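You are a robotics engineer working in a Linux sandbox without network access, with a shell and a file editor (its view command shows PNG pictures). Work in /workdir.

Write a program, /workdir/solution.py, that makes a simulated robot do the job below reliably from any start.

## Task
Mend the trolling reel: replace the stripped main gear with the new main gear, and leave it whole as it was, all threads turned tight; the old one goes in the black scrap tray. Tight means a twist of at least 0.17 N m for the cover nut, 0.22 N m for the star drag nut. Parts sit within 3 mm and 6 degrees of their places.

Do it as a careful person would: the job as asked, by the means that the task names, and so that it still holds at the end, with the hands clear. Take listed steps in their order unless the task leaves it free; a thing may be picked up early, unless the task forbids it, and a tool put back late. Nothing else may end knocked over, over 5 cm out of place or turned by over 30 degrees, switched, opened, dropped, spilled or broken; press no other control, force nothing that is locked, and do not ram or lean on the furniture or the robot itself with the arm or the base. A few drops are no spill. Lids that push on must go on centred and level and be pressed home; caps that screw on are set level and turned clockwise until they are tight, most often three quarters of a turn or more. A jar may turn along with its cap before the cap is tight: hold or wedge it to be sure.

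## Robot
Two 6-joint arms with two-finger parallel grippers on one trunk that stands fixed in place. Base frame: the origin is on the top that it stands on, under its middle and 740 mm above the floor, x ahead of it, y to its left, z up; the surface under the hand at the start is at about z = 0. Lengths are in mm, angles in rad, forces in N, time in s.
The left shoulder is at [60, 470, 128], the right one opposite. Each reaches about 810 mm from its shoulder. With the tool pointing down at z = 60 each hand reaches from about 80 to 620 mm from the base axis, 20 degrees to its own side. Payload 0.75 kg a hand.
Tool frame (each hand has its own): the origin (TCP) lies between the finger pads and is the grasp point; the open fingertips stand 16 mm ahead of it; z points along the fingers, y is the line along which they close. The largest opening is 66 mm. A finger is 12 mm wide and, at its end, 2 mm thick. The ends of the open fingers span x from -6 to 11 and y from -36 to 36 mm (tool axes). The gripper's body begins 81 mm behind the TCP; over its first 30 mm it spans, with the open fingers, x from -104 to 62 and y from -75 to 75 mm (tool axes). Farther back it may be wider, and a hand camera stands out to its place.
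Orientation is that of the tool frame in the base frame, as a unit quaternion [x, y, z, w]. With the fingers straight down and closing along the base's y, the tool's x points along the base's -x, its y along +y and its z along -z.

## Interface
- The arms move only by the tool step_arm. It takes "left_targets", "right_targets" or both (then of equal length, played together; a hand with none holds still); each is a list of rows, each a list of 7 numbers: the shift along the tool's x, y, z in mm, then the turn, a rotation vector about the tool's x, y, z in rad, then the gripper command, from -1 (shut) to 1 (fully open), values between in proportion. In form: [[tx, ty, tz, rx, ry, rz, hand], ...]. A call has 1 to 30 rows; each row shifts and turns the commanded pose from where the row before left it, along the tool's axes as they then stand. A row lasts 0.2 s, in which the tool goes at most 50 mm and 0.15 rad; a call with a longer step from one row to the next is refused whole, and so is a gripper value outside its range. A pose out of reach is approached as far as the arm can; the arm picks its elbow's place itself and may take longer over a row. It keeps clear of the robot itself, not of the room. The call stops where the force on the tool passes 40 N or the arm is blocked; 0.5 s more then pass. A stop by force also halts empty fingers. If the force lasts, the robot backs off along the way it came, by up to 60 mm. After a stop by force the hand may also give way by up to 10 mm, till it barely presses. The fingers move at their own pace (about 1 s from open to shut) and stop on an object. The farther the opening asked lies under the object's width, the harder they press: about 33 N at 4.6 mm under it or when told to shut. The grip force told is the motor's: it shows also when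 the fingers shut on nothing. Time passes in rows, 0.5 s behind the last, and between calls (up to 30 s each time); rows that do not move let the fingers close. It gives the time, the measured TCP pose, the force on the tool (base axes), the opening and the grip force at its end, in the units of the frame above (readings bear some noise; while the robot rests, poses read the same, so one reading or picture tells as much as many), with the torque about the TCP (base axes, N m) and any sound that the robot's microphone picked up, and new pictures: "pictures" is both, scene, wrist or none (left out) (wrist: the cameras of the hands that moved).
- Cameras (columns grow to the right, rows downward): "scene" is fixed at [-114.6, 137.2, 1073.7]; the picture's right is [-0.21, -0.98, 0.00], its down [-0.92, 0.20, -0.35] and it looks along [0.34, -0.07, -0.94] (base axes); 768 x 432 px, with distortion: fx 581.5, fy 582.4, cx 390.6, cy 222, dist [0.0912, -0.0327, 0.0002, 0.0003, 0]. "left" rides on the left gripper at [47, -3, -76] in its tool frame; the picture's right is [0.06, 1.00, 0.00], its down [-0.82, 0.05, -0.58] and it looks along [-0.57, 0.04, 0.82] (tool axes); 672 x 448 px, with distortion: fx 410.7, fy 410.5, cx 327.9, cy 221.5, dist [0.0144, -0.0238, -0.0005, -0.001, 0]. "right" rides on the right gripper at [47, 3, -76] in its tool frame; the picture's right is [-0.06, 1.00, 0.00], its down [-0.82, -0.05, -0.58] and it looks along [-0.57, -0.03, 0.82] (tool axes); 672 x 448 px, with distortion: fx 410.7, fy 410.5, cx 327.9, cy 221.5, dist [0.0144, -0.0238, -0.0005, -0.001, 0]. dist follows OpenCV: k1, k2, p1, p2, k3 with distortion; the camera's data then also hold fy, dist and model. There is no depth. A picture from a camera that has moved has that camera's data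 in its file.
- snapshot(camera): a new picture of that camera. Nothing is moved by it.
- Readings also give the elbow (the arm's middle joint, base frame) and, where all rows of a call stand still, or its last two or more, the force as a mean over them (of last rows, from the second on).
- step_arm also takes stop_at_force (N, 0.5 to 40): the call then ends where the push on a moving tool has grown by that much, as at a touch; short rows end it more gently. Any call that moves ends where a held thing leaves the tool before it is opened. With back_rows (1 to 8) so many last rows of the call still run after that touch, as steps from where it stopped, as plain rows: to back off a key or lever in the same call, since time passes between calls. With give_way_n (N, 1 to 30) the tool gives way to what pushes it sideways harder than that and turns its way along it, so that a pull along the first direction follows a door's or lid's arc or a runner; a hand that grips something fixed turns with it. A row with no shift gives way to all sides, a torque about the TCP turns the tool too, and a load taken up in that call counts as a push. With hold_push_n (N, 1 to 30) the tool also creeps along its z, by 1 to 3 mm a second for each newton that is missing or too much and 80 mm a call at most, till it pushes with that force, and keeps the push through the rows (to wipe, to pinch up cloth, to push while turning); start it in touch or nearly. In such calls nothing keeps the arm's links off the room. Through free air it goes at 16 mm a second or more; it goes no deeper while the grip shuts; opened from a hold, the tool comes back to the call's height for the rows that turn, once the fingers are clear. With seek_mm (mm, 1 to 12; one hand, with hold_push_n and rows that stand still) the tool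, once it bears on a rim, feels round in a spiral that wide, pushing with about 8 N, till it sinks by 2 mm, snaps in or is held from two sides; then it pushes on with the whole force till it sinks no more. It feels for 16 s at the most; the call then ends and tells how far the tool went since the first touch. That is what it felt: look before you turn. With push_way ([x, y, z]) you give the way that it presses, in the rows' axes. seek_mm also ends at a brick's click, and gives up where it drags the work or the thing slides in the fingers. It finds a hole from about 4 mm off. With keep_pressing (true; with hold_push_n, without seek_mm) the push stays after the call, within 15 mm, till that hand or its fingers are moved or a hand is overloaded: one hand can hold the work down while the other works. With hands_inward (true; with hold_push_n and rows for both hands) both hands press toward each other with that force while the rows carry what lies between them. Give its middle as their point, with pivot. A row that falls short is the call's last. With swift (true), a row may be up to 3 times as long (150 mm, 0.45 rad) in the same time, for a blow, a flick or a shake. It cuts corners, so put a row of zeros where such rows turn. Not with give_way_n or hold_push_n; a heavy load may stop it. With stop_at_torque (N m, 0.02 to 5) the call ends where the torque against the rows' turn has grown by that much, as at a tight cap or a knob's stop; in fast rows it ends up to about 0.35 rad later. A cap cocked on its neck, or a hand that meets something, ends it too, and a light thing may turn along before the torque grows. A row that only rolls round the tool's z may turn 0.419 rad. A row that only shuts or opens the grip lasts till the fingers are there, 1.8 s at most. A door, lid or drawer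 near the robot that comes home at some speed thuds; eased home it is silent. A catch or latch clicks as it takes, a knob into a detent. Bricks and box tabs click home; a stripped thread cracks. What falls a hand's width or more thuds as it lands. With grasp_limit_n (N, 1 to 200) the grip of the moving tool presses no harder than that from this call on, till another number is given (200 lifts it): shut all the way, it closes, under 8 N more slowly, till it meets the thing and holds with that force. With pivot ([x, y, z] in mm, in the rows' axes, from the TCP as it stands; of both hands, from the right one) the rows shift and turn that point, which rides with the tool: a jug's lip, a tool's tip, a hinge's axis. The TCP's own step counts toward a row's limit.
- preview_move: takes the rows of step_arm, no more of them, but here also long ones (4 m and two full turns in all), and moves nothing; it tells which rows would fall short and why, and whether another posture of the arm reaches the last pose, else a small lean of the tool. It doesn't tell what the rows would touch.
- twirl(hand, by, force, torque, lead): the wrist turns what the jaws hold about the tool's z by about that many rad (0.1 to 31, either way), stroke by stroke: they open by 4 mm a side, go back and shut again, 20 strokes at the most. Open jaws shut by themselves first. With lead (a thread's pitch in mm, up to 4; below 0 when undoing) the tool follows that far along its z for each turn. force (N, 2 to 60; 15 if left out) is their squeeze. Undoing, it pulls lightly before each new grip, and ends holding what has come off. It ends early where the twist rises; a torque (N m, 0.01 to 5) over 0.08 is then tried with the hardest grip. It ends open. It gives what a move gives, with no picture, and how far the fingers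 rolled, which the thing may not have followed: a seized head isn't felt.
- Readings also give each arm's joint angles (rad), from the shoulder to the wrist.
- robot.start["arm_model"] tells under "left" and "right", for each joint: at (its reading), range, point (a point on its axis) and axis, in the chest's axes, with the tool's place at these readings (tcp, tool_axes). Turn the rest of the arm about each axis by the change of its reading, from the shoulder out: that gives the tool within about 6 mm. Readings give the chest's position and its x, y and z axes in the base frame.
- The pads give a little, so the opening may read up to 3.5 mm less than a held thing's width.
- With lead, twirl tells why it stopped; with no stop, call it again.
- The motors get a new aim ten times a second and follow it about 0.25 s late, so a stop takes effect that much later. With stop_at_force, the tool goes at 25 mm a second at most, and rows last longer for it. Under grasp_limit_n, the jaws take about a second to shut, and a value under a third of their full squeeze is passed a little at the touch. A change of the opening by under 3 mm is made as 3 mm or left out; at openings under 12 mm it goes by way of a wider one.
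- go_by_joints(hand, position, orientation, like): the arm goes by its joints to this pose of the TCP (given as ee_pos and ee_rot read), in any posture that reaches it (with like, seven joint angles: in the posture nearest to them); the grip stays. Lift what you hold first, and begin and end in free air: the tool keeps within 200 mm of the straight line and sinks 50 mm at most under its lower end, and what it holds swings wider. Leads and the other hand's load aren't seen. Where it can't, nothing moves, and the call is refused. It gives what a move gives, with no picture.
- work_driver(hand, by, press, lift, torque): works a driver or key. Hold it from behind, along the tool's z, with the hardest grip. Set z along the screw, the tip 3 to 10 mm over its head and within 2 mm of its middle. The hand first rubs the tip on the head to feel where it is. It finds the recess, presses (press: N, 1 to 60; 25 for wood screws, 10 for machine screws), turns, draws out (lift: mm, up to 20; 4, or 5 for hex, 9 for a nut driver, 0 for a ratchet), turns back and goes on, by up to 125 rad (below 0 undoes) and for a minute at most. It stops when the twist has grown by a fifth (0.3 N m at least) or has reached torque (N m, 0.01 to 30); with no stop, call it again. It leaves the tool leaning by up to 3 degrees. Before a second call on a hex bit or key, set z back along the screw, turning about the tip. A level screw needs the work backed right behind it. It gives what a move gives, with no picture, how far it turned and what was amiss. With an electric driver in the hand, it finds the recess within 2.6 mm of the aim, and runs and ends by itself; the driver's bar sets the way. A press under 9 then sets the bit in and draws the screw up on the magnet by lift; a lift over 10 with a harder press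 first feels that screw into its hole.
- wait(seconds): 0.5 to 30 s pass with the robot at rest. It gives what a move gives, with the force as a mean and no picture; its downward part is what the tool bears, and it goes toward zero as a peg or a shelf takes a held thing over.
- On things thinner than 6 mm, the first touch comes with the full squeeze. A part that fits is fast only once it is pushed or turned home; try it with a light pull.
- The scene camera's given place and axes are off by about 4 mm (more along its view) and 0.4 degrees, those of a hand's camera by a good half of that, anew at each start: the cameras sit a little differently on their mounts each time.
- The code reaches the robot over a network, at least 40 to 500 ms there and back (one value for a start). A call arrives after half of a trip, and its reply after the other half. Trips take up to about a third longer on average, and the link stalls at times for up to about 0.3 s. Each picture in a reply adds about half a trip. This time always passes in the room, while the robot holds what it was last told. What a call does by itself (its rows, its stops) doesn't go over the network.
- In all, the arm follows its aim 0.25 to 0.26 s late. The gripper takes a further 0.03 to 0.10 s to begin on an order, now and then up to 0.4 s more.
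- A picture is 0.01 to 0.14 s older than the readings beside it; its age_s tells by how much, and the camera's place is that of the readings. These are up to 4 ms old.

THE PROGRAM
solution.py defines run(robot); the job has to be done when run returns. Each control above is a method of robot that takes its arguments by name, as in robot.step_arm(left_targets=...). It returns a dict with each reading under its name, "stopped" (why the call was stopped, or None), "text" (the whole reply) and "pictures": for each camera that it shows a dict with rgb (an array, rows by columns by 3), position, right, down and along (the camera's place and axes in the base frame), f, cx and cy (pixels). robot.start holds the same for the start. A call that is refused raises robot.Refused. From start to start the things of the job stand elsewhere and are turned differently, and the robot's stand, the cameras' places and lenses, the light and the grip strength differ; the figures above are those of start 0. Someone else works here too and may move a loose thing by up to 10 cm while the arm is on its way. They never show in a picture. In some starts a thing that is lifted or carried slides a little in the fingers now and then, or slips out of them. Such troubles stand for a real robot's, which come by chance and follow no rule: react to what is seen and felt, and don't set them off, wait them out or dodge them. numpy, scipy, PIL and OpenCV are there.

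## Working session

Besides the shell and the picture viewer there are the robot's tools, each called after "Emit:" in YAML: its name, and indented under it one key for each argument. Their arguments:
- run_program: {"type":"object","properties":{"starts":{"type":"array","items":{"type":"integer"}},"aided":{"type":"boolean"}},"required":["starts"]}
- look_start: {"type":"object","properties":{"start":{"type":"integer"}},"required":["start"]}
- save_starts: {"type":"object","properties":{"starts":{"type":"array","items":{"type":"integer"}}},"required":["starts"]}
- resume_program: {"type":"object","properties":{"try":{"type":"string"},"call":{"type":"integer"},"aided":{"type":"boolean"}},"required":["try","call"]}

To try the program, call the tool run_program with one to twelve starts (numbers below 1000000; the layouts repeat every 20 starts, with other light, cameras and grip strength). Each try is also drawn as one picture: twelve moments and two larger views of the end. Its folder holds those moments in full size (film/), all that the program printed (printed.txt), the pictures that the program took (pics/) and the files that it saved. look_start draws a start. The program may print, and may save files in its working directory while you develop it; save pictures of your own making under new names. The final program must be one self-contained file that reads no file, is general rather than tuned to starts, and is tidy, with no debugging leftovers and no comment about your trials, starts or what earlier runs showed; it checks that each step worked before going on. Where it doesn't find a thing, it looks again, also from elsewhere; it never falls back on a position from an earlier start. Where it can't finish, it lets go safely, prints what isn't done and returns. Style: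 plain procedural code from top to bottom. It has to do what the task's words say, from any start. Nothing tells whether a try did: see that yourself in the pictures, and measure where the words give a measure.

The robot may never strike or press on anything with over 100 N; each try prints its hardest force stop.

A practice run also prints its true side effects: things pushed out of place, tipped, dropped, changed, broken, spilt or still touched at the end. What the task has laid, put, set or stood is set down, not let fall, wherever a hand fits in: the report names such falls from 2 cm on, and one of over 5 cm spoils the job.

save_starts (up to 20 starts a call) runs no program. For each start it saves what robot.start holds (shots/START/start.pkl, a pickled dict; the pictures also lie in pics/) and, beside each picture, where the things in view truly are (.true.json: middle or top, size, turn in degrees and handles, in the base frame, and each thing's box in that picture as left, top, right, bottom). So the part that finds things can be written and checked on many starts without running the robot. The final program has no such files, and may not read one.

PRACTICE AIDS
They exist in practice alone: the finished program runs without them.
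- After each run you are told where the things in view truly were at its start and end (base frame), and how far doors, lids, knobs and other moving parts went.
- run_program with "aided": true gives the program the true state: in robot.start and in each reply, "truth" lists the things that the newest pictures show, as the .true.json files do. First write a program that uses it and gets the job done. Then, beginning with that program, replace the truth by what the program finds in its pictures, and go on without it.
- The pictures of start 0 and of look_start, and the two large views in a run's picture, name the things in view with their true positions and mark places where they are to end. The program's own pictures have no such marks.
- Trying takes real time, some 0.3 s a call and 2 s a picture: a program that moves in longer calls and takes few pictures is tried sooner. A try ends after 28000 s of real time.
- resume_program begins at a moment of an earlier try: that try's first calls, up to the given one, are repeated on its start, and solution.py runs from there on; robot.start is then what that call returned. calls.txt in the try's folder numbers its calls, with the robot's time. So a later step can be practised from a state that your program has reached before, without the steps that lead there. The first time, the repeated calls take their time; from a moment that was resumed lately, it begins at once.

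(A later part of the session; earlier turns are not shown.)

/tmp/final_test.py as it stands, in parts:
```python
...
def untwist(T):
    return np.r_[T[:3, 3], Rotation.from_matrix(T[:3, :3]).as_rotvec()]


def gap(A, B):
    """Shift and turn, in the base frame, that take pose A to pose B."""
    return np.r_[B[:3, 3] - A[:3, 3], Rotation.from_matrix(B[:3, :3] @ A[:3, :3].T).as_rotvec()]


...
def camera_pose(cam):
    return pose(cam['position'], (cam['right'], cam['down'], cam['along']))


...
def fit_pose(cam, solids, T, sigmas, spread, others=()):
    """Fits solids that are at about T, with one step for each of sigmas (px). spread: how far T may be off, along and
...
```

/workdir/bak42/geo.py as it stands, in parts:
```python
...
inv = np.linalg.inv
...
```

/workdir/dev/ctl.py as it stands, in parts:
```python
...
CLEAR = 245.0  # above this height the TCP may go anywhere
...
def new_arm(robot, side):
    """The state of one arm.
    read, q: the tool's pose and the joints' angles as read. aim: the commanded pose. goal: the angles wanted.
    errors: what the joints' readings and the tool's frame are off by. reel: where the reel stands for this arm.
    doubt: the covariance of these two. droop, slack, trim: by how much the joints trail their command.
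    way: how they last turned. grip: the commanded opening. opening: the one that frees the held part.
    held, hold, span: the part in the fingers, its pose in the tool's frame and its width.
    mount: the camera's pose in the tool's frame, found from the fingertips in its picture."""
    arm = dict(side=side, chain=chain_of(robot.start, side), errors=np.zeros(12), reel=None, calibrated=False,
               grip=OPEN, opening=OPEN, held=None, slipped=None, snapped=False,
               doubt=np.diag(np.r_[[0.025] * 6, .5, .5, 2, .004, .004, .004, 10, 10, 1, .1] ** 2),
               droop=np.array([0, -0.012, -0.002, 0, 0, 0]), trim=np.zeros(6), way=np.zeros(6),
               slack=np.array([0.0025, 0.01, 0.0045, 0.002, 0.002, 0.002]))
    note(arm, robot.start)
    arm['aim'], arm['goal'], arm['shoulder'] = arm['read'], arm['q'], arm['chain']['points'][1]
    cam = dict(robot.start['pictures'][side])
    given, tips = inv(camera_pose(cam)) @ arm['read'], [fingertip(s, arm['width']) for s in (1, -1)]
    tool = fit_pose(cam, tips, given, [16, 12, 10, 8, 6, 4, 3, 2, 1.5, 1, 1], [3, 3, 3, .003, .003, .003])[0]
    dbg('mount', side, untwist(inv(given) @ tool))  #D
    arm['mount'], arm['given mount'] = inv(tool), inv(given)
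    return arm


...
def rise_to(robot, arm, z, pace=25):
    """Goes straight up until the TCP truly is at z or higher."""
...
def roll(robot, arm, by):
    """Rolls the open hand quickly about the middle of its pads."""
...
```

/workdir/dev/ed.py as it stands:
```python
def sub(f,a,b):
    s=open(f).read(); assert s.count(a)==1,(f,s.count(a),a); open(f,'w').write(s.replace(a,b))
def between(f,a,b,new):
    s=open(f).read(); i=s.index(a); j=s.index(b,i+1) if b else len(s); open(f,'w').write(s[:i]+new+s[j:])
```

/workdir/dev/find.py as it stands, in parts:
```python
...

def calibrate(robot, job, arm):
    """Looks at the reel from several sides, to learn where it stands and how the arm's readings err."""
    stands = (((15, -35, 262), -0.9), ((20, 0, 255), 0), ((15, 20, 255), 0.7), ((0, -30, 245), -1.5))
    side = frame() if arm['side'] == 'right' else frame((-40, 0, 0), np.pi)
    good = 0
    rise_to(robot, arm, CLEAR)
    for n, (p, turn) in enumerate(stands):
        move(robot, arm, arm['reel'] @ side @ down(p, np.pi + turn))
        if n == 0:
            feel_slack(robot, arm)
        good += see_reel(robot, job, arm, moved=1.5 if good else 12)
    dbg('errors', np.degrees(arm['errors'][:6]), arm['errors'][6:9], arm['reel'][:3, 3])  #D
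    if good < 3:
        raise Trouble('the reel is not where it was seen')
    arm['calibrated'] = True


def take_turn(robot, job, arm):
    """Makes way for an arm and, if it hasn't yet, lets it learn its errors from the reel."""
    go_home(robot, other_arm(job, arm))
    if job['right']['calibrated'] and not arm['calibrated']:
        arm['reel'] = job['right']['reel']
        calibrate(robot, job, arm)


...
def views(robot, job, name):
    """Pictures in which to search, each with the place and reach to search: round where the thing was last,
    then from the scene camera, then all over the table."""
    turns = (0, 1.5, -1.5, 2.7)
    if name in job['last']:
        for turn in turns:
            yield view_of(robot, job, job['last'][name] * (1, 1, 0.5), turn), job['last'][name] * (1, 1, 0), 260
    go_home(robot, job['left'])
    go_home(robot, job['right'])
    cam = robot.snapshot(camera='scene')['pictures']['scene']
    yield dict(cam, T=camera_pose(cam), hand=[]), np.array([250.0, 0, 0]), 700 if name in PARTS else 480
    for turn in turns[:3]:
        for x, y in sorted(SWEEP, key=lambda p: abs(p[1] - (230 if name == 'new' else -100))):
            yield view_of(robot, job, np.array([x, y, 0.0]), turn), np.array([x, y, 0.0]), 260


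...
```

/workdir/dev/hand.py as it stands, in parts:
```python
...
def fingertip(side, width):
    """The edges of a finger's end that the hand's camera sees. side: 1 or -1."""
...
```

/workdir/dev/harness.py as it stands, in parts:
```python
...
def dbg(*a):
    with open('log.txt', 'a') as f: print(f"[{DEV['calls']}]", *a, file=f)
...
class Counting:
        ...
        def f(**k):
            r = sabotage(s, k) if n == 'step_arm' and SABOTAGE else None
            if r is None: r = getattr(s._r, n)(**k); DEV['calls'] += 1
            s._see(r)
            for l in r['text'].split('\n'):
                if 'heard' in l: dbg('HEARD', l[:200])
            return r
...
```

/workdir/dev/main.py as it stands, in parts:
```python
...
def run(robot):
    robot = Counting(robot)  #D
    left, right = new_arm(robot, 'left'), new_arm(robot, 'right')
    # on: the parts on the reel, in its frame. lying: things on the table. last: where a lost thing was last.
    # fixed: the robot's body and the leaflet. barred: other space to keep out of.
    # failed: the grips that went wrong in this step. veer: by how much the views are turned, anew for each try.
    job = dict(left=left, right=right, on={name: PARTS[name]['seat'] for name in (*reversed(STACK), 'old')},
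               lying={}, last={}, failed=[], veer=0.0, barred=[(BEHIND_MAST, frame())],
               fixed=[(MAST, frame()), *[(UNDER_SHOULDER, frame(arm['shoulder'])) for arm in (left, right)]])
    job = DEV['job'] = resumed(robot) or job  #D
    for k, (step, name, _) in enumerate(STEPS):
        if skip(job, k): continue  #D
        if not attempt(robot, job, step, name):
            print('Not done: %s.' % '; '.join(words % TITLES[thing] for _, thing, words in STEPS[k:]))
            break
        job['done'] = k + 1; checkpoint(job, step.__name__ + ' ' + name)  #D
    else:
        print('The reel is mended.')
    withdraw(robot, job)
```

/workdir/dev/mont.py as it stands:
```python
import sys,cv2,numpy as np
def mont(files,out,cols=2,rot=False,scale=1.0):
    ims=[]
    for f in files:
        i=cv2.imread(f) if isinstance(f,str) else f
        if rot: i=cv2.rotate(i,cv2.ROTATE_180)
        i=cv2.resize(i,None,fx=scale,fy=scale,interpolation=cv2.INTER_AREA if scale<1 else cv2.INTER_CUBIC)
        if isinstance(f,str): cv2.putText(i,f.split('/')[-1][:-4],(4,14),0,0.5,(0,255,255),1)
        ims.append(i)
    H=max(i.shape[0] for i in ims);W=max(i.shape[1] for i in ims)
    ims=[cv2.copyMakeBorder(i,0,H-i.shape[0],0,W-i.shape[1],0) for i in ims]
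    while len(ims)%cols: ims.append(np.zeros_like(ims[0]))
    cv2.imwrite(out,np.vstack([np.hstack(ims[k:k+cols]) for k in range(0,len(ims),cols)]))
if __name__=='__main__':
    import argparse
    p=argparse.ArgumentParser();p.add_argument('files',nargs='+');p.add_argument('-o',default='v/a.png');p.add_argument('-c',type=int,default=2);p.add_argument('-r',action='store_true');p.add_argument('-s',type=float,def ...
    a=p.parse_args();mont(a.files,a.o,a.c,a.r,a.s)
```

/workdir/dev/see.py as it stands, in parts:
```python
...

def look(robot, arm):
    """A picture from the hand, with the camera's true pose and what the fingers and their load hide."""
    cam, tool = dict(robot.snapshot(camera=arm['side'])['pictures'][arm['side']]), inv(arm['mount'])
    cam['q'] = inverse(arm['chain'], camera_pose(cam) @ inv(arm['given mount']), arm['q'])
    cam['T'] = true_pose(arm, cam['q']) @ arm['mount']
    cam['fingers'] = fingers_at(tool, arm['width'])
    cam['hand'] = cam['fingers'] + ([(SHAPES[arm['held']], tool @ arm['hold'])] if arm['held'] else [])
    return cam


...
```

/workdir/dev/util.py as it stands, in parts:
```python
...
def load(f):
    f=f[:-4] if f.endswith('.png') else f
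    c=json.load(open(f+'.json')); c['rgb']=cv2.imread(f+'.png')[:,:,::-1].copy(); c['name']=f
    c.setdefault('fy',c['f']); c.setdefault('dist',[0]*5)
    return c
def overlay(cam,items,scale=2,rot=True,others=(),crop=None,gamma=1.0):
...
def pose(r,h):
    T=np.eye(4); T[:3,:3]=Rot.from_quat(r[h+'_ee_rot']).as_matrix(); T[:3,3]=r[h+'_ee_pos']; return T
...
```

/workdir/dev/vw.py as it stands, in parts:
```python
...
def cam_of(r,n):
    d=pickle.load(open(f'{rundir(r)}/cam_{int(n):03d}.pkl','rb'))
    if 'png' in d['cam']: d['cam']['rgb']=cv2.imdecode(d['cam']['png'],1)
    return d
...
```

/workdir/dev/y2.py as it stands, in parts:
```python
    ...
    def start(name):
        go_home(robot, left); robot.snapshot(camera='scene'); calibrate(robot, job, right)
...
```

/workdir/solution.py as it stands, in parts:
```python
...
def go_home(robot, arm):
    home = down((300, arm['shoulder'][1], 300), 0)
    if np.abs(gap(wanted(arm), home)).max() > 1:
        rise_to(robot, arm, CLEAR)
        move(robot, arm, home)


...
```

```bash
cd /workdir/dev; export OMP_NUM_THREADS=1; cat > m1.py <<'E'
import sys,pickle
from util import overlay,np,cv2
from ctl import *
from mont import mont
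ims=[]
for a in sys.argv[1:]:
    n,side=a.split(':')
    st=pickle.load(open(f'../shots/{n}/start.pkl','rb'))
    read=pose(st[side+'_ee_pos'],Rotation.from_quat(st[side+'_ee_rot']).as_matrix().T)
    cam=dict(st['pictures'][side]); given=inv(camera_pose(cam))@read; tips=[fingertip(s,st[side+'_grip_width']) for s in (1,-1)]
    tool,sc,_=fit_pose(cam,tips,given,[16,12,10,8,6,4,3,2,1.5,1,1],[3,3,3,.003,.003,.003])
    print(a,round(sc,2),untwist(inv(given)@tool)*(1,1,1,57,57,57))
    ims.append(np.ascontiguousarray(overlay(cam,[(tips,tool),(tips,given)],2,gamma=0.6)))
mont(ims,'/workdir/v/a.png',1)
E
python3 m1.py 143:left
```

```text
143:left 0.67 [-0.61  4.03 -8.53 -0.51 -0.06  1.26]
```

View /workdir/v/a.png

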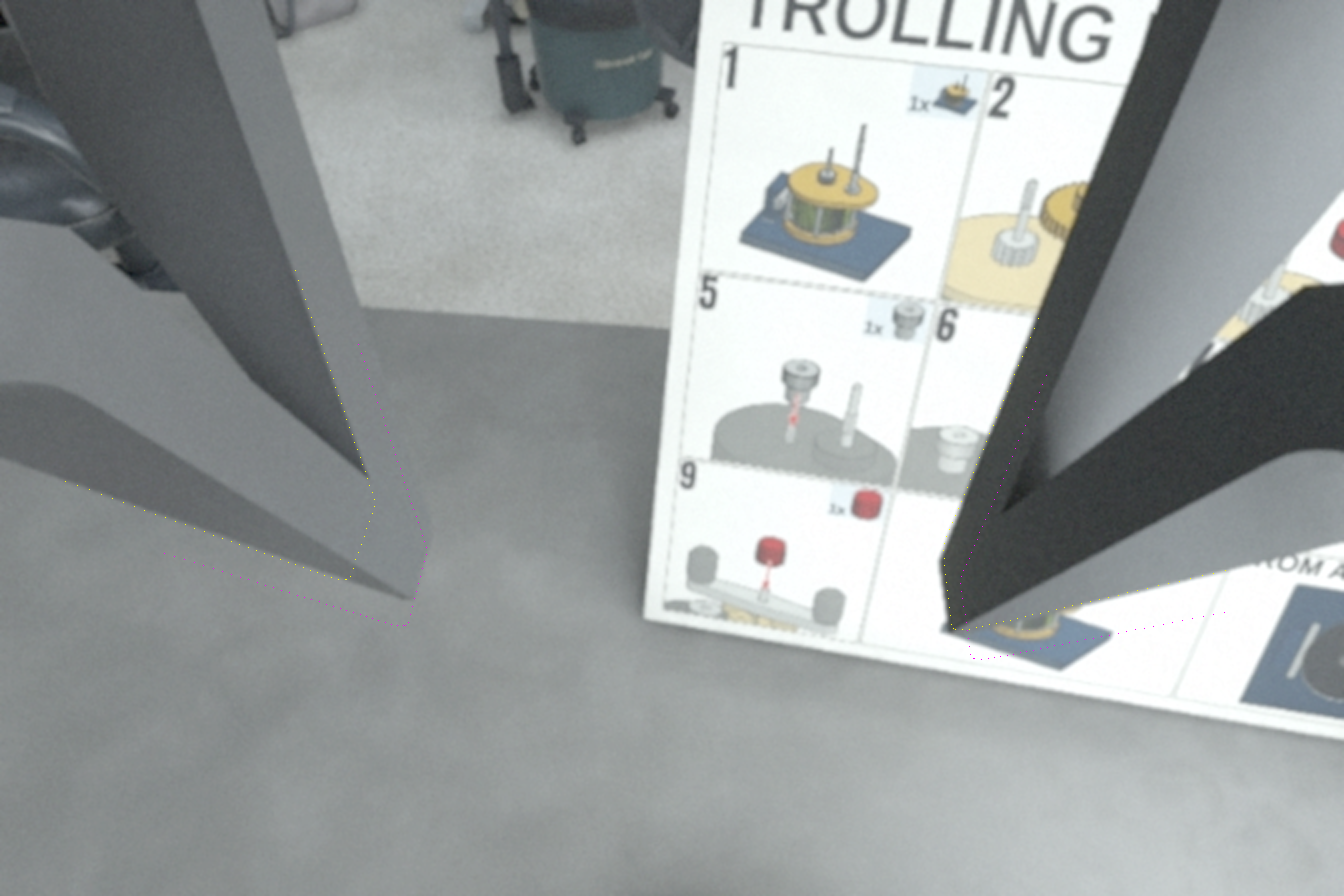

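```bash
cd /workdir/dev; export OMP_NUM_THREADS=1; cat > m2.py <<'E'
import sys,pickle,glob,os
from util import np,cv2
from ctl import *
from vw import cam_of
SIG=[16,12,10,8,6,4,3,2,1.5,1,1]; SP=[3,3,3,.003,.003,.003]
out={}
for d in sorted(glob.glob('../runs/03[3-7]_start*')+glob.glob('../runs/04[0-4]_start*')):
    run=os.path.basename(d); cks=sorted(glob.glob(d+'/ck_*.pkl'))
    if not cks or not os.path.exists(d+'/cam_007.pkl') and not os.path.exists(d+'/cam_006.pkl'): continue
    job=pickle.load(open(cks[0],'rb'))[0]
    ns=sorted(int(f.split('_')[-1][:-4]) for f in glob.glob(d+'/cam_*.pkl'))
    for side in ('right','left'):
        arm=job[side]; given=inv(arm['given mount']); used=inv(arm['mount']); res=[]
        for n in ns:
            if side=='left' and n<600: continue
            if len(res)>=4: break
            c=pickle.load(open(f'{d}/cam_{n:03d}.pkl','rb'))
            if c['side']!=side or c['width']<65 or c['held'] or not c['cam']['hand_n']: continue
            cam=cam_of(run,n)['cam']; tips=[fingertip(s,c['width']) for s in (1,-1)]
            T,sc,_=fit_pose(cam,tips,given,SIG,SP)
            res.append((sc,gap(used,T)[:3]@used[:3,:3]))
        if res: print(run,side,' | '.join('%.2f %s'%(s,np.round(g,1)) for s,g in res),flush=True)
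E
timeout 550 python3 m2.py > /tmp/m2.txt; sed -e 's/  */ /g' /tmp/m2.txt | cut -c1-150
```

```text
033_start101 right 0.80 [-0. -0.1 0.4] | 0.77 [ 0. -0. 0.3] | 0.72 [0.1 0.1 0.4] | 0.78 [-0.1 0. 0.4]
033_start102 right 0.83 [0. 0. 0.] | 0.81 [0. 0. 0.1] | 0.82 [0. 0. 0.] | 0.82 [-0. -0. 0.2]
033_start104 right 0.78 [ 0. -0.1 0.2] | 0.82 [ 0. -0. 0.3] | 0.80 [0. 0. 0.2] | 0.76 [-0. -0.1 0.4]
033_start106 right 0.83 [-0. -0. 0.3] | 0.80 [-0. 0. 0.3] | 0.80 [-0. 0. 0.3] | 0.78 [-0.1 -0.1 0.5]
033_start106 left 0.64 [-2.8 2.8 9.1] | 0.83 [0. 0. 0.] | 0.84 [-0. 0. 0.] | 0.83 [0. 0. 0.]
033_start111 right 0.83 [-0. 0. -0.] | 0.84 [-0. 0. 0.2] | 0.81 [-0.1 0. 0.2] | 0.82 [-0. -0. 0.2]
033_start112 right 0.77 [-0. 0. 0.2] | 0.84 [-0.1 -0. 0.3] | 0.86 [-0. -0. 0.2] | 0.81 [-0.1 -0.1 0.4]
033_start113 right 0.77 [ 0. -0. 0.1] | 0.80 [ 0. -0. 0.1] | 0.78 [0. 0. 0.1] | 0.77 [ 0. -0. 0.2]
033_start114 right 0.77 [-0. -0. 0.2] | 0.80 [-0. 0. 0.2] | 0.79 [-0. 0. 0.3] | 0.72 [-0.1 -0.1 0.2]
034_start115 right 0.80 [-0. -0. 0.1] | 0.86 [-0. -0. 0.] | 0.78 [-0. 0. 0.1] | 0.76 [-0. -0. 0.1]
034_start116 right 0.81 [ 0. 0. -0.] | 0.82 [0. 0. 0.1] | 0.85 [ 0. 0. -0.] | 0.80 [-0. -0. 0.2]
034_start117 right 0.77 [ 0. -0. 0.] | 0.84 [0. 0. 0.] | 0.84 [-0. 0. 0.1] | 0.78 [-0. -0. 0.1]
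034_start118 right 0.85 [-0. -0. 0.1] | 0.84 [-0. -0. 0.2] | 0.86 [-0. -0. 0.2] | 0.78 [-0.1 -0.1 0.4]
034_start118 left 0.84 [0. 0. 0.1] | 0.86 [ 0. 0.1 -0.1] | 0.84 [-0. 0.1 0.1] | 0.87 [0. 0. 0.]
034_start119 right 0.81 [-0. -0. 0.1] | 0.82 [-0. -0. 0.1] | 0.83 [-0. -0. 0.1] | 0.83 [-0. -0. 0.2]
034_start120 right 0.82 [-0. 0. 0.1] | 0.84 [-0. 0. 0.1] | 0.86 [-0. 0. 0.1] | 0.75 [-0. -0. 0.1]
035_start121 right 0.80 [ 0. -0. 0.1] | 0.86 [-0. -0. 0.1] | 0.85 [0. 0. 0.1] | 0.77 [-0.1 -0. 0.4]
035_start122 right 0.82 [ 0. -0. 0.1] | 0.82 [-0. -0. 0.2] | 0.81 [0. 0. 0.1] | 0.82 [-0. -0. 0.3]
035_start123 right 0.79 [-0. -0. 0.1] | 0.82 [0. 0. 0.1] | 0.80 [-0. 0. 0.1] | 0.80 [-0. -0. 0.2]
035_start124 right 0.77 [-0. -0. 0.] | 0.85 [-0. 0. 0.] | 0.84 [-0. 0. 0.] | 0.78 [-0. -0. 0.2]
035_start125 right 0.76 [-0. -0. 0.1] | 0.83 [-0. -0. 0.2] | 0.83 [-0. 0. 0.2] | 0.82 [-0.1 -0. 0.3]
035_start126 right 0.78 [-0.1 -0.1 0.3] | 0.77 [-0. -0. 0.4] | 0.78 [-0.1 0. 0.4] | 0.78 [-0.1 -0.1 0.5]
036_start127 right 0.76 [-0. -0. 0.2] | 0.80 [-0. 0. 0.3] | 0.81 [-0. 0.1 0.2] | 0.83 [-0. -0.1 0.2]
036_start127 left 0.80 [-0.1 0.1 0.3] | 0.84 [-0.1 0.1 0.2] | 0.83 [-0. 0.1 0.2] | 0.62 [-0.7 0.8 2.3]
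036_start128 right 0.76 [-0. -0. 0.] | 0.83 [ 0. -0. 0.] | 0.83 [-0. -0. 0.1] | 0.81 [-0. -0. 0.1]
036_start128 left 0.83 [-0. 0. 0.] | 0.82 [-0. 0.1 0.1] | 0.84 [-0. -0. 0.] | 0.86 [ 0. -0. 0.]
036_start129 right 0.79 [ 0. -0. 0.] | 0.82 [0. 0. 0.1] | 0.75 [-0. 0. 0.1] | 0.79 [-0.1 -0. 0.1]
036_start129 left 0.79 [-0. 0.1 0.2] | 0.82 [ 0. 0.1 -0.1] | 0.84 [-0. 0.2 0.1] | 0.82 [-0. 0.1 0.2]
036_start130 right 0.82 [-0. -0. 0.1] | 0.83 [-0. -0. 0.2] | 0.85 [-0. 0. 0.2] | 0.77 [-0.1 -0.1 0.3]
036_start130 left 0.81 [ 0. -0. 0.] | 0.86 [-0. -0. 0.1] | 0.86 [-0. 0. 0.] | 0.86 [-0. 0. 0.1]
036_start131 right 0.82 [ 0. -0. 0.] | 0.83 [-0. -0. 0.1] | 0.82 [-0. -0. 0.2] | 0.83 [-0. -0. 0.2]
036_start132 right 0.79 [-0. -0. 0.1] | 0.85 [-0. -0. 0.] | 0.80 [-0. 0. 0.1] | 0.77 [-0. -0. 0.1]
037_start133 right 0.76 [ 0. -0. 0.1] | 0.79 [ 0. -0. 0.2] | 0.77 [0. 0. 0.2] | 0.74 [-0. -0.1 0.2]
037_start133 left 0.80 [-0. 0.1 0.1] | 0.85 [ 0. 0.1 -0.1] | 0.82 [-0. 0.1 0. ] | 0.81 [-0. 0.1 0.2]
037_start134 right 0.74 [ 0. -0. 0.1] | 0.84 [ 0. -0. 0.1] | 0.85 [-0. 0. 0.1] | 0.79 [-0. -0. 0.2]
037_start134 left 0.85 [-0. 0. 0.] | 0.86 [ 0. 0. -0.] | 0.81 [ 0. -0. 0.] | 0.83 [ 0. -0. 0.1]
037_start135 right 0.81 [-0. -0. -0.] | 0.86 [ 0. -0. -0.] | 0.83 [-0. -0. 0.1] | 0.78 [-0.1 -0. 0.3]
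037_start135 left 0.72 [-0.1 0. 0.4] | 0.78 [-0.1 0. 0.4] | 0.77 [-0. 0. 0.2] | 0.83 [-0.1 0.1 0.2]
037_start136 right 0.77 [0. 0. 0.1] | 0.80 [0. 0. 0.2] | 0.83 [0. 0. 0.1] | 0.80 [-0.1 -0. 0.1]
037_start136 left 0.82 [-0. 0. 0.] | 0.86 [ 0. 0. -0.] | 0.86 [0. 0. 0.] | 0.84 [0. 0. 0.]
037_start137 right 0.77 [0.1 0. 0. ] | 0.78 [0.1 0. 0. ] | 0.78 [0. 0.1 0.1] | 0.75 [-0. -0. 0.2]
037_start138 right 0.85 [0. 0. 0.1] | 0.82 [-0. -0. 0.1] | 0.81 [-0. 0. 0.2] | 0.80 [-0. -0. 0.2]
037_start138 left 0.84 [ 0. -0. 0.1] | 0.85 [0.1 0.1 0.1] | 0.83 [-0. 0.1 0.1] | 0.83 [0. 0.1 0. ]
040_start10 right 0.78 [ 0. -0. 0.1] | 0.83 [-0. 0. 0.1] | 0.84 [-0. 0. 0.1] | 0.75 [-0. -0.1 0.2]
040_start13 right 0.77 [-0. -0. 0.1] | 0.82 [ 0. -0. 0.1] | 0.84 [-0. -0. 0.1] | 0.81 [-0. -0. 0.1]
040_start135 right 0.81 [-0. -0. -0.] | 0.86 [ 0. -0. 0.] | 0.83 [-0. -0. 0.1] | 0.76 [-0.1 -0. 0.3]
040_start136 right 0.78 [0. 0. 0.1] | 0.80 [0. 0. 0.2] | 0.84 [0. 0. 0.] | 0.80 [-0.1 -0. 0.2]
040_start137 right 0.79 [0. 0. 0.] | 0.78 [0.1 0. 0. ] | 0.78 [0. 0.1 0. ] | 0.76 [-0. -0. 0.2]
040_start18 right 0.84 [ 0. 0. -0.] | 0.84 [-0. -0. 0.1] | 0.77 [-0. 0. 0.1] | 0.76 [-0. -0. 0.1]
040_start19 right 0.76 [-0. -0.1 0.1] | 0.80 [-0. -0. 0.1] | 0.85 [-0. 0. 0.1] | 0.82 [-0. -0. 0.3]
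040_start2 right 0.79 [ 0. -0. 0.] | 0.84 [-0. -0. 0.] | 0.83 [ 0. -0. 0.] | 0.81 [-0. -0. 0.]
040_start3 right 0.77 [-0. -0. 0.1] | 0.81 [ 0. -0. 0.1] | 0.81 [-0. -0. 0.2] | 0.78 [-0. -0.1 0.3]
040_start5 right 0.81 [-0. -0. 0.] | 0.82 [-0. 0. 0.1] | 0.84 [-0. 0. 0.1] | 0.83 [-0. -0. 0.1]
040_start7 right 0.71 [ 0. -0. 0.3] | 0.80 [-0. 0. 0.5] | 0.82 [-0. 0.1 0.2] | 0.81 [-0. -0.1 0.4]
040_start9 right 0.86 [-0. 0. 0.1] | 0.85 [-0. 0. 0.2] | 0.80 [-0. 0. 0.2] | 0.83 [-0. -0. 0.2]
043_start139 right 0.78 [ 0. -0. 0.] | 0.81 [ 0. -0. 0.1] | 0.84 [-0. -0. 0.1] | 0.81 [-0. -0. 0.2]
043_start139 left 0.86 [-0. 0. 0.] | 0.83 [-0. 0.1 0. ] | 0.85 [-0. 0.1 -0. ] | 0.85 [-0. 0.1 0. ]
043_start140 right 0.82 [-0. -0. 0.1] | 0.84 [-0. -0. 0.1] | 0.85 [-0. 0. 0.1] | 0.77 [-0. -0. 0.]
043_start140 left 0.85 [ 0. 0.1 -0.1] | 0.84 [ 0. 0.1 -0. ] | 0.86 [ 0. 0. -0.] | 0.78 [-0. 0.1 0.1]
043_start141 right 0.80 [-0. -0. 0.2] | 0.78 [ 0. -0. 0.1] | 0.80 [-0. -0. 0.2] | 0.75 [-0.1 -0. 0.3]
043_start141 left 0.85 [ 0. 0. -0.1] | 0.79 [-0. 0. 0.1] | 0.83 [-0. 0. 0.1] | 0.80 [-0. 0. 0.1]
043_start142 right 0.85 [-0. 0. -0.1] | 0.83 [-0. 0. -0.] | 0.82 [-0. 0. -0.1] | 0.79 [-0. -0. 0.1]
043_start142 left 0.82 [-0. 0. 0.1] | 0.77 [0. 0.1 0.2] | 0.85 [ 0. 0. -0.]
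043_start143 right 0.71 [-0. -0. 0.1] | 0.78 [-0. 0. 0.1] | 0.60 [-1.6 1.2 4.8] | 0.79 [-0. -0. 0.1]
043_start143 left 0.79 [-4.1 -2.7 12.3] | 0.80 [-4. -2.7 11.9] | 0.84 [-3.9 -2.8 11.7] | 0.83 [-3.9 -2.8 11.7]
043_start144 right 0.73 [-0. -0. 0.] | 0.82 [0. 0. 0.2] | 0.81 [-0. 0.1 0.2] | 0.76 [-0.1 -0. 0.3]
044_start143 right 0.73 [-0. -0. 0.1] | 0.78 [-0. 0. 0.1] | 0.62 [-1.8 1.3 5.3] | 0.80 [-0. -0. 0.1]
044_start143 left 0.78 [-4.1 -2.8 12.3] | 0.80 [-4. -2.7 11.9] | 0.84 [-3.9 -2.8 11.6] | 0.82 [-3.9 -2.8 11.7]
044_start144 right 0.73 [-0. -0. -0.] | 0.83 [0. 0. 0.2] | 0.80 [-0. 0.1 0.1] | 0.75 [-0.1 -0. 0.3]
044_start144 left 0.79 [-0. 0.1 0.1] | 0.84 [-0. 0. 0.] | 0.76 [-0. 0. 0.] | 0.81 [-0. 0.1 0.1]
044_start145 right 0.68 [ 0. -0.1 0.3] | 0.78 [ 0. -0. 0.4] | 0.79 [0. 0. 0.3] | 0.79 [-0. -0. 0.4]
044_start145 left 0.73 [-0. 0. 0.1] | 0.85 [-0. 0. 0.] | 0.82 [-0. 0. 0.] | 0.75 [ 0. 0. -0.]
044_start146 right 0.80 [-0.1 -0. 0.2] | 0.85 [-0. 0. 0.2] | 0.80 [-0. 0. 0.2] | 0.78 [-0.1 -0. 0.3]
044_start146 left 0.77 [-0.1 0. 0.3] | 0.78 [-0.1 0.1 0.1] | 0.79 [-0. 0. 0.1] | 0.83 [-0. 0. 0.1]
044_start147 right 0.72 [ 0. -0. 0.2] | 0.81 [-0. 0. 0.2] | 0.79 [-0. 0. 0.2] | 0.81 [ 0. -0.1 0.2]
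044_start148 right 0.75 [-0. -0. 0.1] | 0.84 [0. 0. 0.] | 0.83 [ 0. 0. -0.] | 0.79 [-0. -0. 0.1]
```

```bash
cd /workdir/dev; export OMP_NUM_THREADS=1; mkdir -p ../bak45 && cp *.py *.sh ../bak45/; cat > /tmp/e.py <<'E'
import sys; sys.path.insert(0,'/workdir/dev')
from ed import *
sub('ctl.py','''    cam = dict(robot.start['pictures'][side])
    given, tips = inv(camera_pose(cam)) @ arm['read'], [fingertip(s, arm['width']) for s in (1, -1)]
    tool = fit_pose(cam, tips, given, [16, 12, 10, 8, 6, 4, 3, 2, 1.5, 1, 1], [3, 3, 3, .003, .003, .003])[0]
    dbg('mount', side, untwist(inv(given) @ tool))  #D
    arm['mount'], arm['given mount'] = inv(tool), inv(given)
''','''    arm['given mount'] = inv(arm['read']) @ camera_pose(robot.start['pictures'][side])
''')
sub('ctl.py','''    mount: the camera's pose in the tool's frame, found from the fingertips in its picture."""''','''    mount, given mount: the camera's pose in the tool's frame, as it is and as the robot gives it."""''')
sub('see.py','''def look(robot, arm):
    """A picture from the hand, with the camera's true pose and what the fingers and their load hide."""
    cam, tool = dict(robot.snapshot(camera=arm['side'])['pictures'][arm['side']]), inv(arm['mount'])
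''','''def picture(robot, camera):
    return dict(robot.snapshot(camera=camera)['pictures'][camera])


def find_mount(robot, arm):
    """Finds where the camera sits on a hand from the fingertips in its picture, seen against several backgrounds."""
    if robot.start['clock'] > 0: return  #D
    tips, fits = [fingertip(side, arm['width']) for side in (1, -1)], []
    for turn in (0.8, -0.8, -0.8):
        roll(robot, arm, turn)
        tool, score, _ = fit_pose(picture(robot, arm['side']), tips, inv(arm['given mount']),
                                  (16, 12, 10, 8, 6, 4, 3, 2, 1.5, 1, 1), [3, 3, 3, .003, .003, .003])
        dbg('mount', arm['side'], round(score, 2), untwist(arm['given mount'] @ tool))  #D
        fits.append((score, tool))
    arm['mount'] = inv(max(fits, key=first)[1])


def look(robot, arm):
    """A picture from the hand, with the camera's true pose and what the fingers and their load hide."""
    cam, tool = picture(robot, arm['side']), inv(arm['mount'])
''')
sub('find.py','''    cam = robot.snapshot(camera='scene')['pictures']['scene']
''','''    cam = picture(robot, 'scene')
''')
sub('main.py','''    left, right = new_arm(robot, 'left'), new_arm(robot, 'right')
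''','''    left, right = new_arm(robot, 'left'), new_arm(robot, 'right')
    find_mount(robot, left)
    find_mount(robot, right)
''')
E
python3 /tmp/e.py; cat b.sh final.py; python3 - <<'E'
import pickle,glob
for f in sorted(glob.glob('/workdir/shots/*/start.pkl')):
    s=pickle.load(open(f,'rb')); print(f.split('/')[-2], s['left_ee_pos'], s['right_ee_pos'], round(s['left_joint angles'][6],2), round(s['right_joint angles'][6],2), s['chest position'])
E
```

```text
#!/bin/bash
cd /workdir/dev; ./build.sh geo.py kin.py hand.py parts.py ctl.py see.py plan.py find.py work.py harness.py ${MAIN:-main.py} $EXTRA; [ -n "$1" ] && ./ck.sh $1 $2; python3 -m py_compile ../solution.py
import re,sys,ast,builtins
src=''
for m in 'geo kin hand parts ctl see plan find work main'.split():
    s=open(f'/workdir/dev/{m}.py').read()
    s=''.join(l for l in s.splitlines(True) if not re.match(r'from (geo|kin|hand|ctl|parts|see|work|find|plan) import',l) and not l.rstrip().endswith('#D'))
    src+=s.strip('\n')+'\n\n\n'
src=src.rstrip('\n')+'\n'
open(sys.argv[1] if len(sys.argv)>1 else '/workdir/solution.py','w').write(src)
t=ast.parse(src)
top=[]
for n in t.body:
    if isinstance(n,(ast.FunctionDef,ast.ClassDef)): top.append(n.name)
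    elif isinstance(n,(ast.Import,ast.ImportFrom)): top+=[a.asname or a.name for a in n.names]
    elif isinstance(n,ast.Assign): top+=[x.id for g in n.targets for x in ast.walk(g) if isinstance(x,ast.Name)]
loads=[x.id for x in ast.walk(t) if isinstance(x,ast.Name) and isinstance(x.ctx,ast.Load)]
print('lines',src.count('\n'),'longest',max(map(len,src.split('\n'))),'dupes',{n for n in top if top.count(n)>1},'unused',[n for n in top if n not in loads])
for f in t.body:
    if isinstance(f,ast.FunctionDef):
        st={x.id for x in ast.walk(f) if isinstance(x,ast.Name) and isinstance(x.ctx,ast.Store)}|{a.arg for x in ast.walk(f) if isinstance(x,ast.arguments) for a in x.args+[x.vararg,x.kwarg] if a}|{x.name for x in ast.walk(f) if isinstance(x,(ast.FunctionDef,ast.ExceptHandler)) and x is not f and x.name}
        ld={x.id for x in ast.walk(f) if isinstance(x,ast.Name) and isinstance(x.ctx,ast.Load)}
        und=ld-st-set(top)-set(dir(builtins)); unu=st-ld-{'_'}; sh=st&set(top)
        if und or unu or sh: print(f.name,'undefined',und,'unused',unu,'shadows',sh)
0 [300.4, 469.9, 325.2] [300.7, -185.2, 324.3] 0.0 0.86 [0.2, 0.1, 128.0]
1 [300.6, 469.9, 325.3] [300.5, -470.2, 324.9] -0.0 -0.0 [0.1, 0.1, 128.0]
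10 [300.6, 470.5, 324.6] [341.3, -397.4, 325.4] -0.0 0.25 [-0.0, 0.0, 128.0]
11 [283.2, 67.0, 323.2] [304.8, -179.0, 323.9] 1.06 0.87 [-0.1, 0.1, 127.9]
112 [300.8, 469.9, 324.9] [315.0, -413.9, 325.6] -0.0 0.22 [-0.0, -0.0, 127.8]
113 [284.0, 66.3, 323.6] [272.2, -225.8, 325.1] 1.06 0.85 [0.3, -0.1, 127.8]
115 [300.7, 470.3, 324.7] [258.0, -128.6, 323.6] -0.01 1.04 [-0.0, 0.1, 127.9]
12 [300.7, 470.1, 324.9] [263.5, -325.3, 325.4] -0.0 0.62 [0.1, 0.2, 128.1]
121 [300.7, 470.1, 325.4] [300.3, -470.5, 325.0] -0.0 -0.0 [-0.0, 0.2, 128.1]
13 [300.4, 469.6, 324.9] [305.0, -177.6, 324.2] 0.0 0.87 [0.0, 0.2, 128.1]
132 [300.9, 469.6, 325.1] [309.0, -343.7, 324.8] -0.0 0.47 [-0.1, -0.0, 127.9]
138 [300.6, 469.8, 325.2] [351.5, -460.8, 325.4] 0.0 0.03 [-0.1, -0.0, 128.0]
14 [300.7, 469.8, 324.5] [295.6, -296.3, 325.0] -0.0 0.63 [-0.1, -0.0, 128.0]
140 [300.3, 469.9, 325.0] [282.2, -213.4, 353.4] 0.0 0.85 [-0.0, -0.2, 128.0]
143 [261.3, 123.8, 323.7] [260.2, -124.2, 324.1] 1.04 1.04 [-0.0, -0.2, 127.9]
144 [269.5, 103.0, 324.0] [266.4, -111.4, 323.8] 1.04 1.04 [-0.2, 0.2, 127.9]
148 [300.6, 469.7, 325.1] [257.2, -378.4, 375.8] 0.0 0.44 [-0.1, 0.1, 128.2]
15 [278.9, 76.6, 323.5] [253.1, -138.9, 324.0] 1.06 1.04 [-0.1, -0.1, 127.9]
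16 [300.7, 470.1, 342.8] [295.3, -194.3, 348.0] -0.0 0.87 [0.0, 0.0, 128.0]
17 [274.6, 90.4, 323.5] [260.6, -124.6, 323.9] 1.05 1.04 [-0.2, 0.3, 128.1]
18 [300.6, 469.7, 325.1] [299.3, -386.9, 325.6] 0.0 0.34 [-0.1, 0.0, 128.1]
19 [300.7, 470.0, 325.2] [275.8, -221.3, 324.4] -0.0 0.85 [-0.1, -0.1, 127.6]
2 [301.3, 469.7, 357.3] [252.7, -334.0, 360.9] -0.01 0.61 [-0.0, 0.0, 127.8]
3 [272.0, 98.0, 323.6] [305.9, -176.3, 324.2] 1.05 0.87 [-0.0, -0.0, 128.0]
4 [265.9, 112.5, 323.9] [268.2, -106.7, 324.0] 1.04 1.04 [0.0, -0.1, 127.8]
5 [300.4, 469.4, 324.8] [321.0, -491.2, 325.0] 0.0 -0.08 [-0.0, -0.2, 127.9]
5001 [300.7, 469.8, 325.1] [300.4, -470.3, 324.9] -0.0 -0.0 [0.1, 0.2, 128.2]
5002 [300.5, 469.8, 325.0] [270.5, -382.5, 326.3] -0.01 0.39 [0.1, -0.1, 128.0]
5003 [272.1, 97.6, 323.7] [265.5, -112.9, 323.7] 1.05 1.04 [0.1, -0.2, 128.0]
5004 [278.2, 78.6, 323.4] [265.4, -114.1, 323.9] 1.06 1.04 [0.2, -0.2, 128.1]
5005 [300.5, 469.7, 324.8] [342.3, -445.2, 325.1] 0.0 0.09 [-0.1, -0.1, 127.9]
5006 [276.9, 82.6, 323.6] [303.3, -182.1, 324.9] 1.06 0.86 [0.1, -0.0, 127.8]
5007 [276.5, 83.0, 323.3] [281.9, -213.7, 347.6] 1.06 0.85 [0.1, 0.1, 128.0]
5008 [300.6, 469.9, 325.1] [345.2, -366.2, 325.0] 0.0 0.35 [-0.1, -0.1, 128.1]
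5009 [278.2, 77.4, 323.5] [261.4, -122.5, 324.0] 1.06 1.04 [0.2, 0.0, 128.0]
5010 [300.6, 470.3, 324.5] [304.3, -287.1, 325.0] -0.0 0.64 [0.1, 0.0, 128.1]
6 [277.1, 82.5, 323.5] [309.0, -171.6, 324.4] 1.05 0.87 [0.1, 0.1, 128.0]
7 [300.3, 470.5, 324.8] [301.6, -183.9, 324.2] -0.0 0.86 [-0.0, 0.0, 127.9]
8 [300.8, 469.6, 324.7] [292.2, -394.7, 325.2] 0.0 0.31 [-0.1, 0.0, 128.2]
9 [300.5, 469.4, 325.0] [302.5, -182.6, 324.2] 0.0 0.87 [-0.0, 0.0, 128.0]
```

```bash
cd /workdir/dev; export OMP_NUM_THREADS=1; cat > /tmp/e.py <<'E'
import sys; sys.path.insert(0,'/workdir/dev')
from ed import *
s=open('see.py').read(); a=s.index('def find_mount'); b=s.index('def look(')
open('see.py','w').write(s[:a]+s[b:])
sub('main.py','''    find_mount(robot, left)
    find_mount(robot, right)
''','')
sub('ctl.py','''    arm['given mount'] = inv(''','''    arm['mount'] = arm['given mount'] = inv(''')
sub('find.py','''def calibrate(robot, job, arm):
''','''def find_mount(robot, arm):
    """Finds where the camera sits on a hand from the fingertips in its picture, seen against several backgrounds."""
    fits = []
    go_home(robot, arm)
    for turn in (0, 1.0, -2.0):
        roll(robot, arm, turn)
        tips, sigmas = [fingertip(side, arm['width']) for side in (1, -1)], (16, 12, 10, 8, 6, 4, 3, 2, 1.5, 1, 1)
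        tool, score, _ = fit_pose(picture(robot, arm['side']), tips, inv(arm['given mount']), sigmas,
                                  [3, 3, 3, .003, .003, .003])
        dbg('mount', arm['side'], round(score, 2), untwist(arm['given mount'] @ tool))  #D
        fits.append((score, tool))
    arm['mount'] = inv(max(fits, key=first)[1])


def calibrate(robot, job, arm):
''')
sub('find.py','''    good = 0
    rise_to(robot, arm, CLEAR)
''','''    good = 0
    find_mount(robot, arm)
''')
E
python3 /tmp/e.py; sed -n '/^def find_mount/,/^def take_turn/p' find.py; cat > only3.py <<'E'
def both(robot, job, name):
    take_turn(robot, job, job['left'])
STEPS = STEPS[:1] + [(both, 'reel', '%s')]
E
EXTRA=only3.py ./b.sh; tail -5 ../solution.py
```

```text
def find_mount(robot, arm):
    """Finds where the camera sits on a hand from the fingertips in its picture, seen against several backgrounds."""
    fits = []
    go_home(robot, arm)
    for turn in (0, 1.0, -2.0):
        roll(robot, arm, turn)
        tips, sigmas = [fingertip(side, arm['width']) for side in (1, -1)], (16, 12, 10, 8, 6, 4, 3, 2, 1.5, 1, 1)
        tool, score, _ = fit_pose(picture(robot, arm['side']), tips, inv(arm['given mount']), sigmas,
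                                  [3, 3, 3, .003, .003, .003])
        dbg('mount', arm['side'], round(score, 2), untwist(arm['given mount'] @ tool))  #D
        fits.append((score, tool))
    arm['mount'] = inv(max(fits, key=first)[1])


def calibrate(robot, job, arm):
    """Looks at the reel from several sides, to learn where it stands and how the arm's readings err."""
    stands = (((15, -35, 262), -0.9), ((20, 0, 255), 0), ((15, 20, 255), 0.7), ((0, -30, 245), -1.5))
    side = frame() if arm['side'] == 'right' else frame((-40, 0, 0), np.pi)
    good = 0
    find_mount(robot, arm)
    for n, (p, turn) in enumerate(stands):
        move(robot, arm, arm['reel'] @ side @ down(p, np.pi + turn))
        if n == 0:
            feel_slack(robot, arm)
        good += see_reel(robot, job, arm, moved=1.5 if good else 12)
    dbg('errors', np.degrees(arm['errors'][:6]), arm['errors'][6:9], arm['reel'][:3, 3])  #D
    if good < 3:
        raise Trouble('the reel is not where it was seen')
    arm['calibrated'] = True


def take_turn(robot, job, arm):
        print('The reel is mended.')
    withdraw(robot, job)
def both(robot, job, name):
    take_turn(robot, job, job['left'])
STEPS = STEPS[:1] + [(both, 'reel', '%s')]
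```

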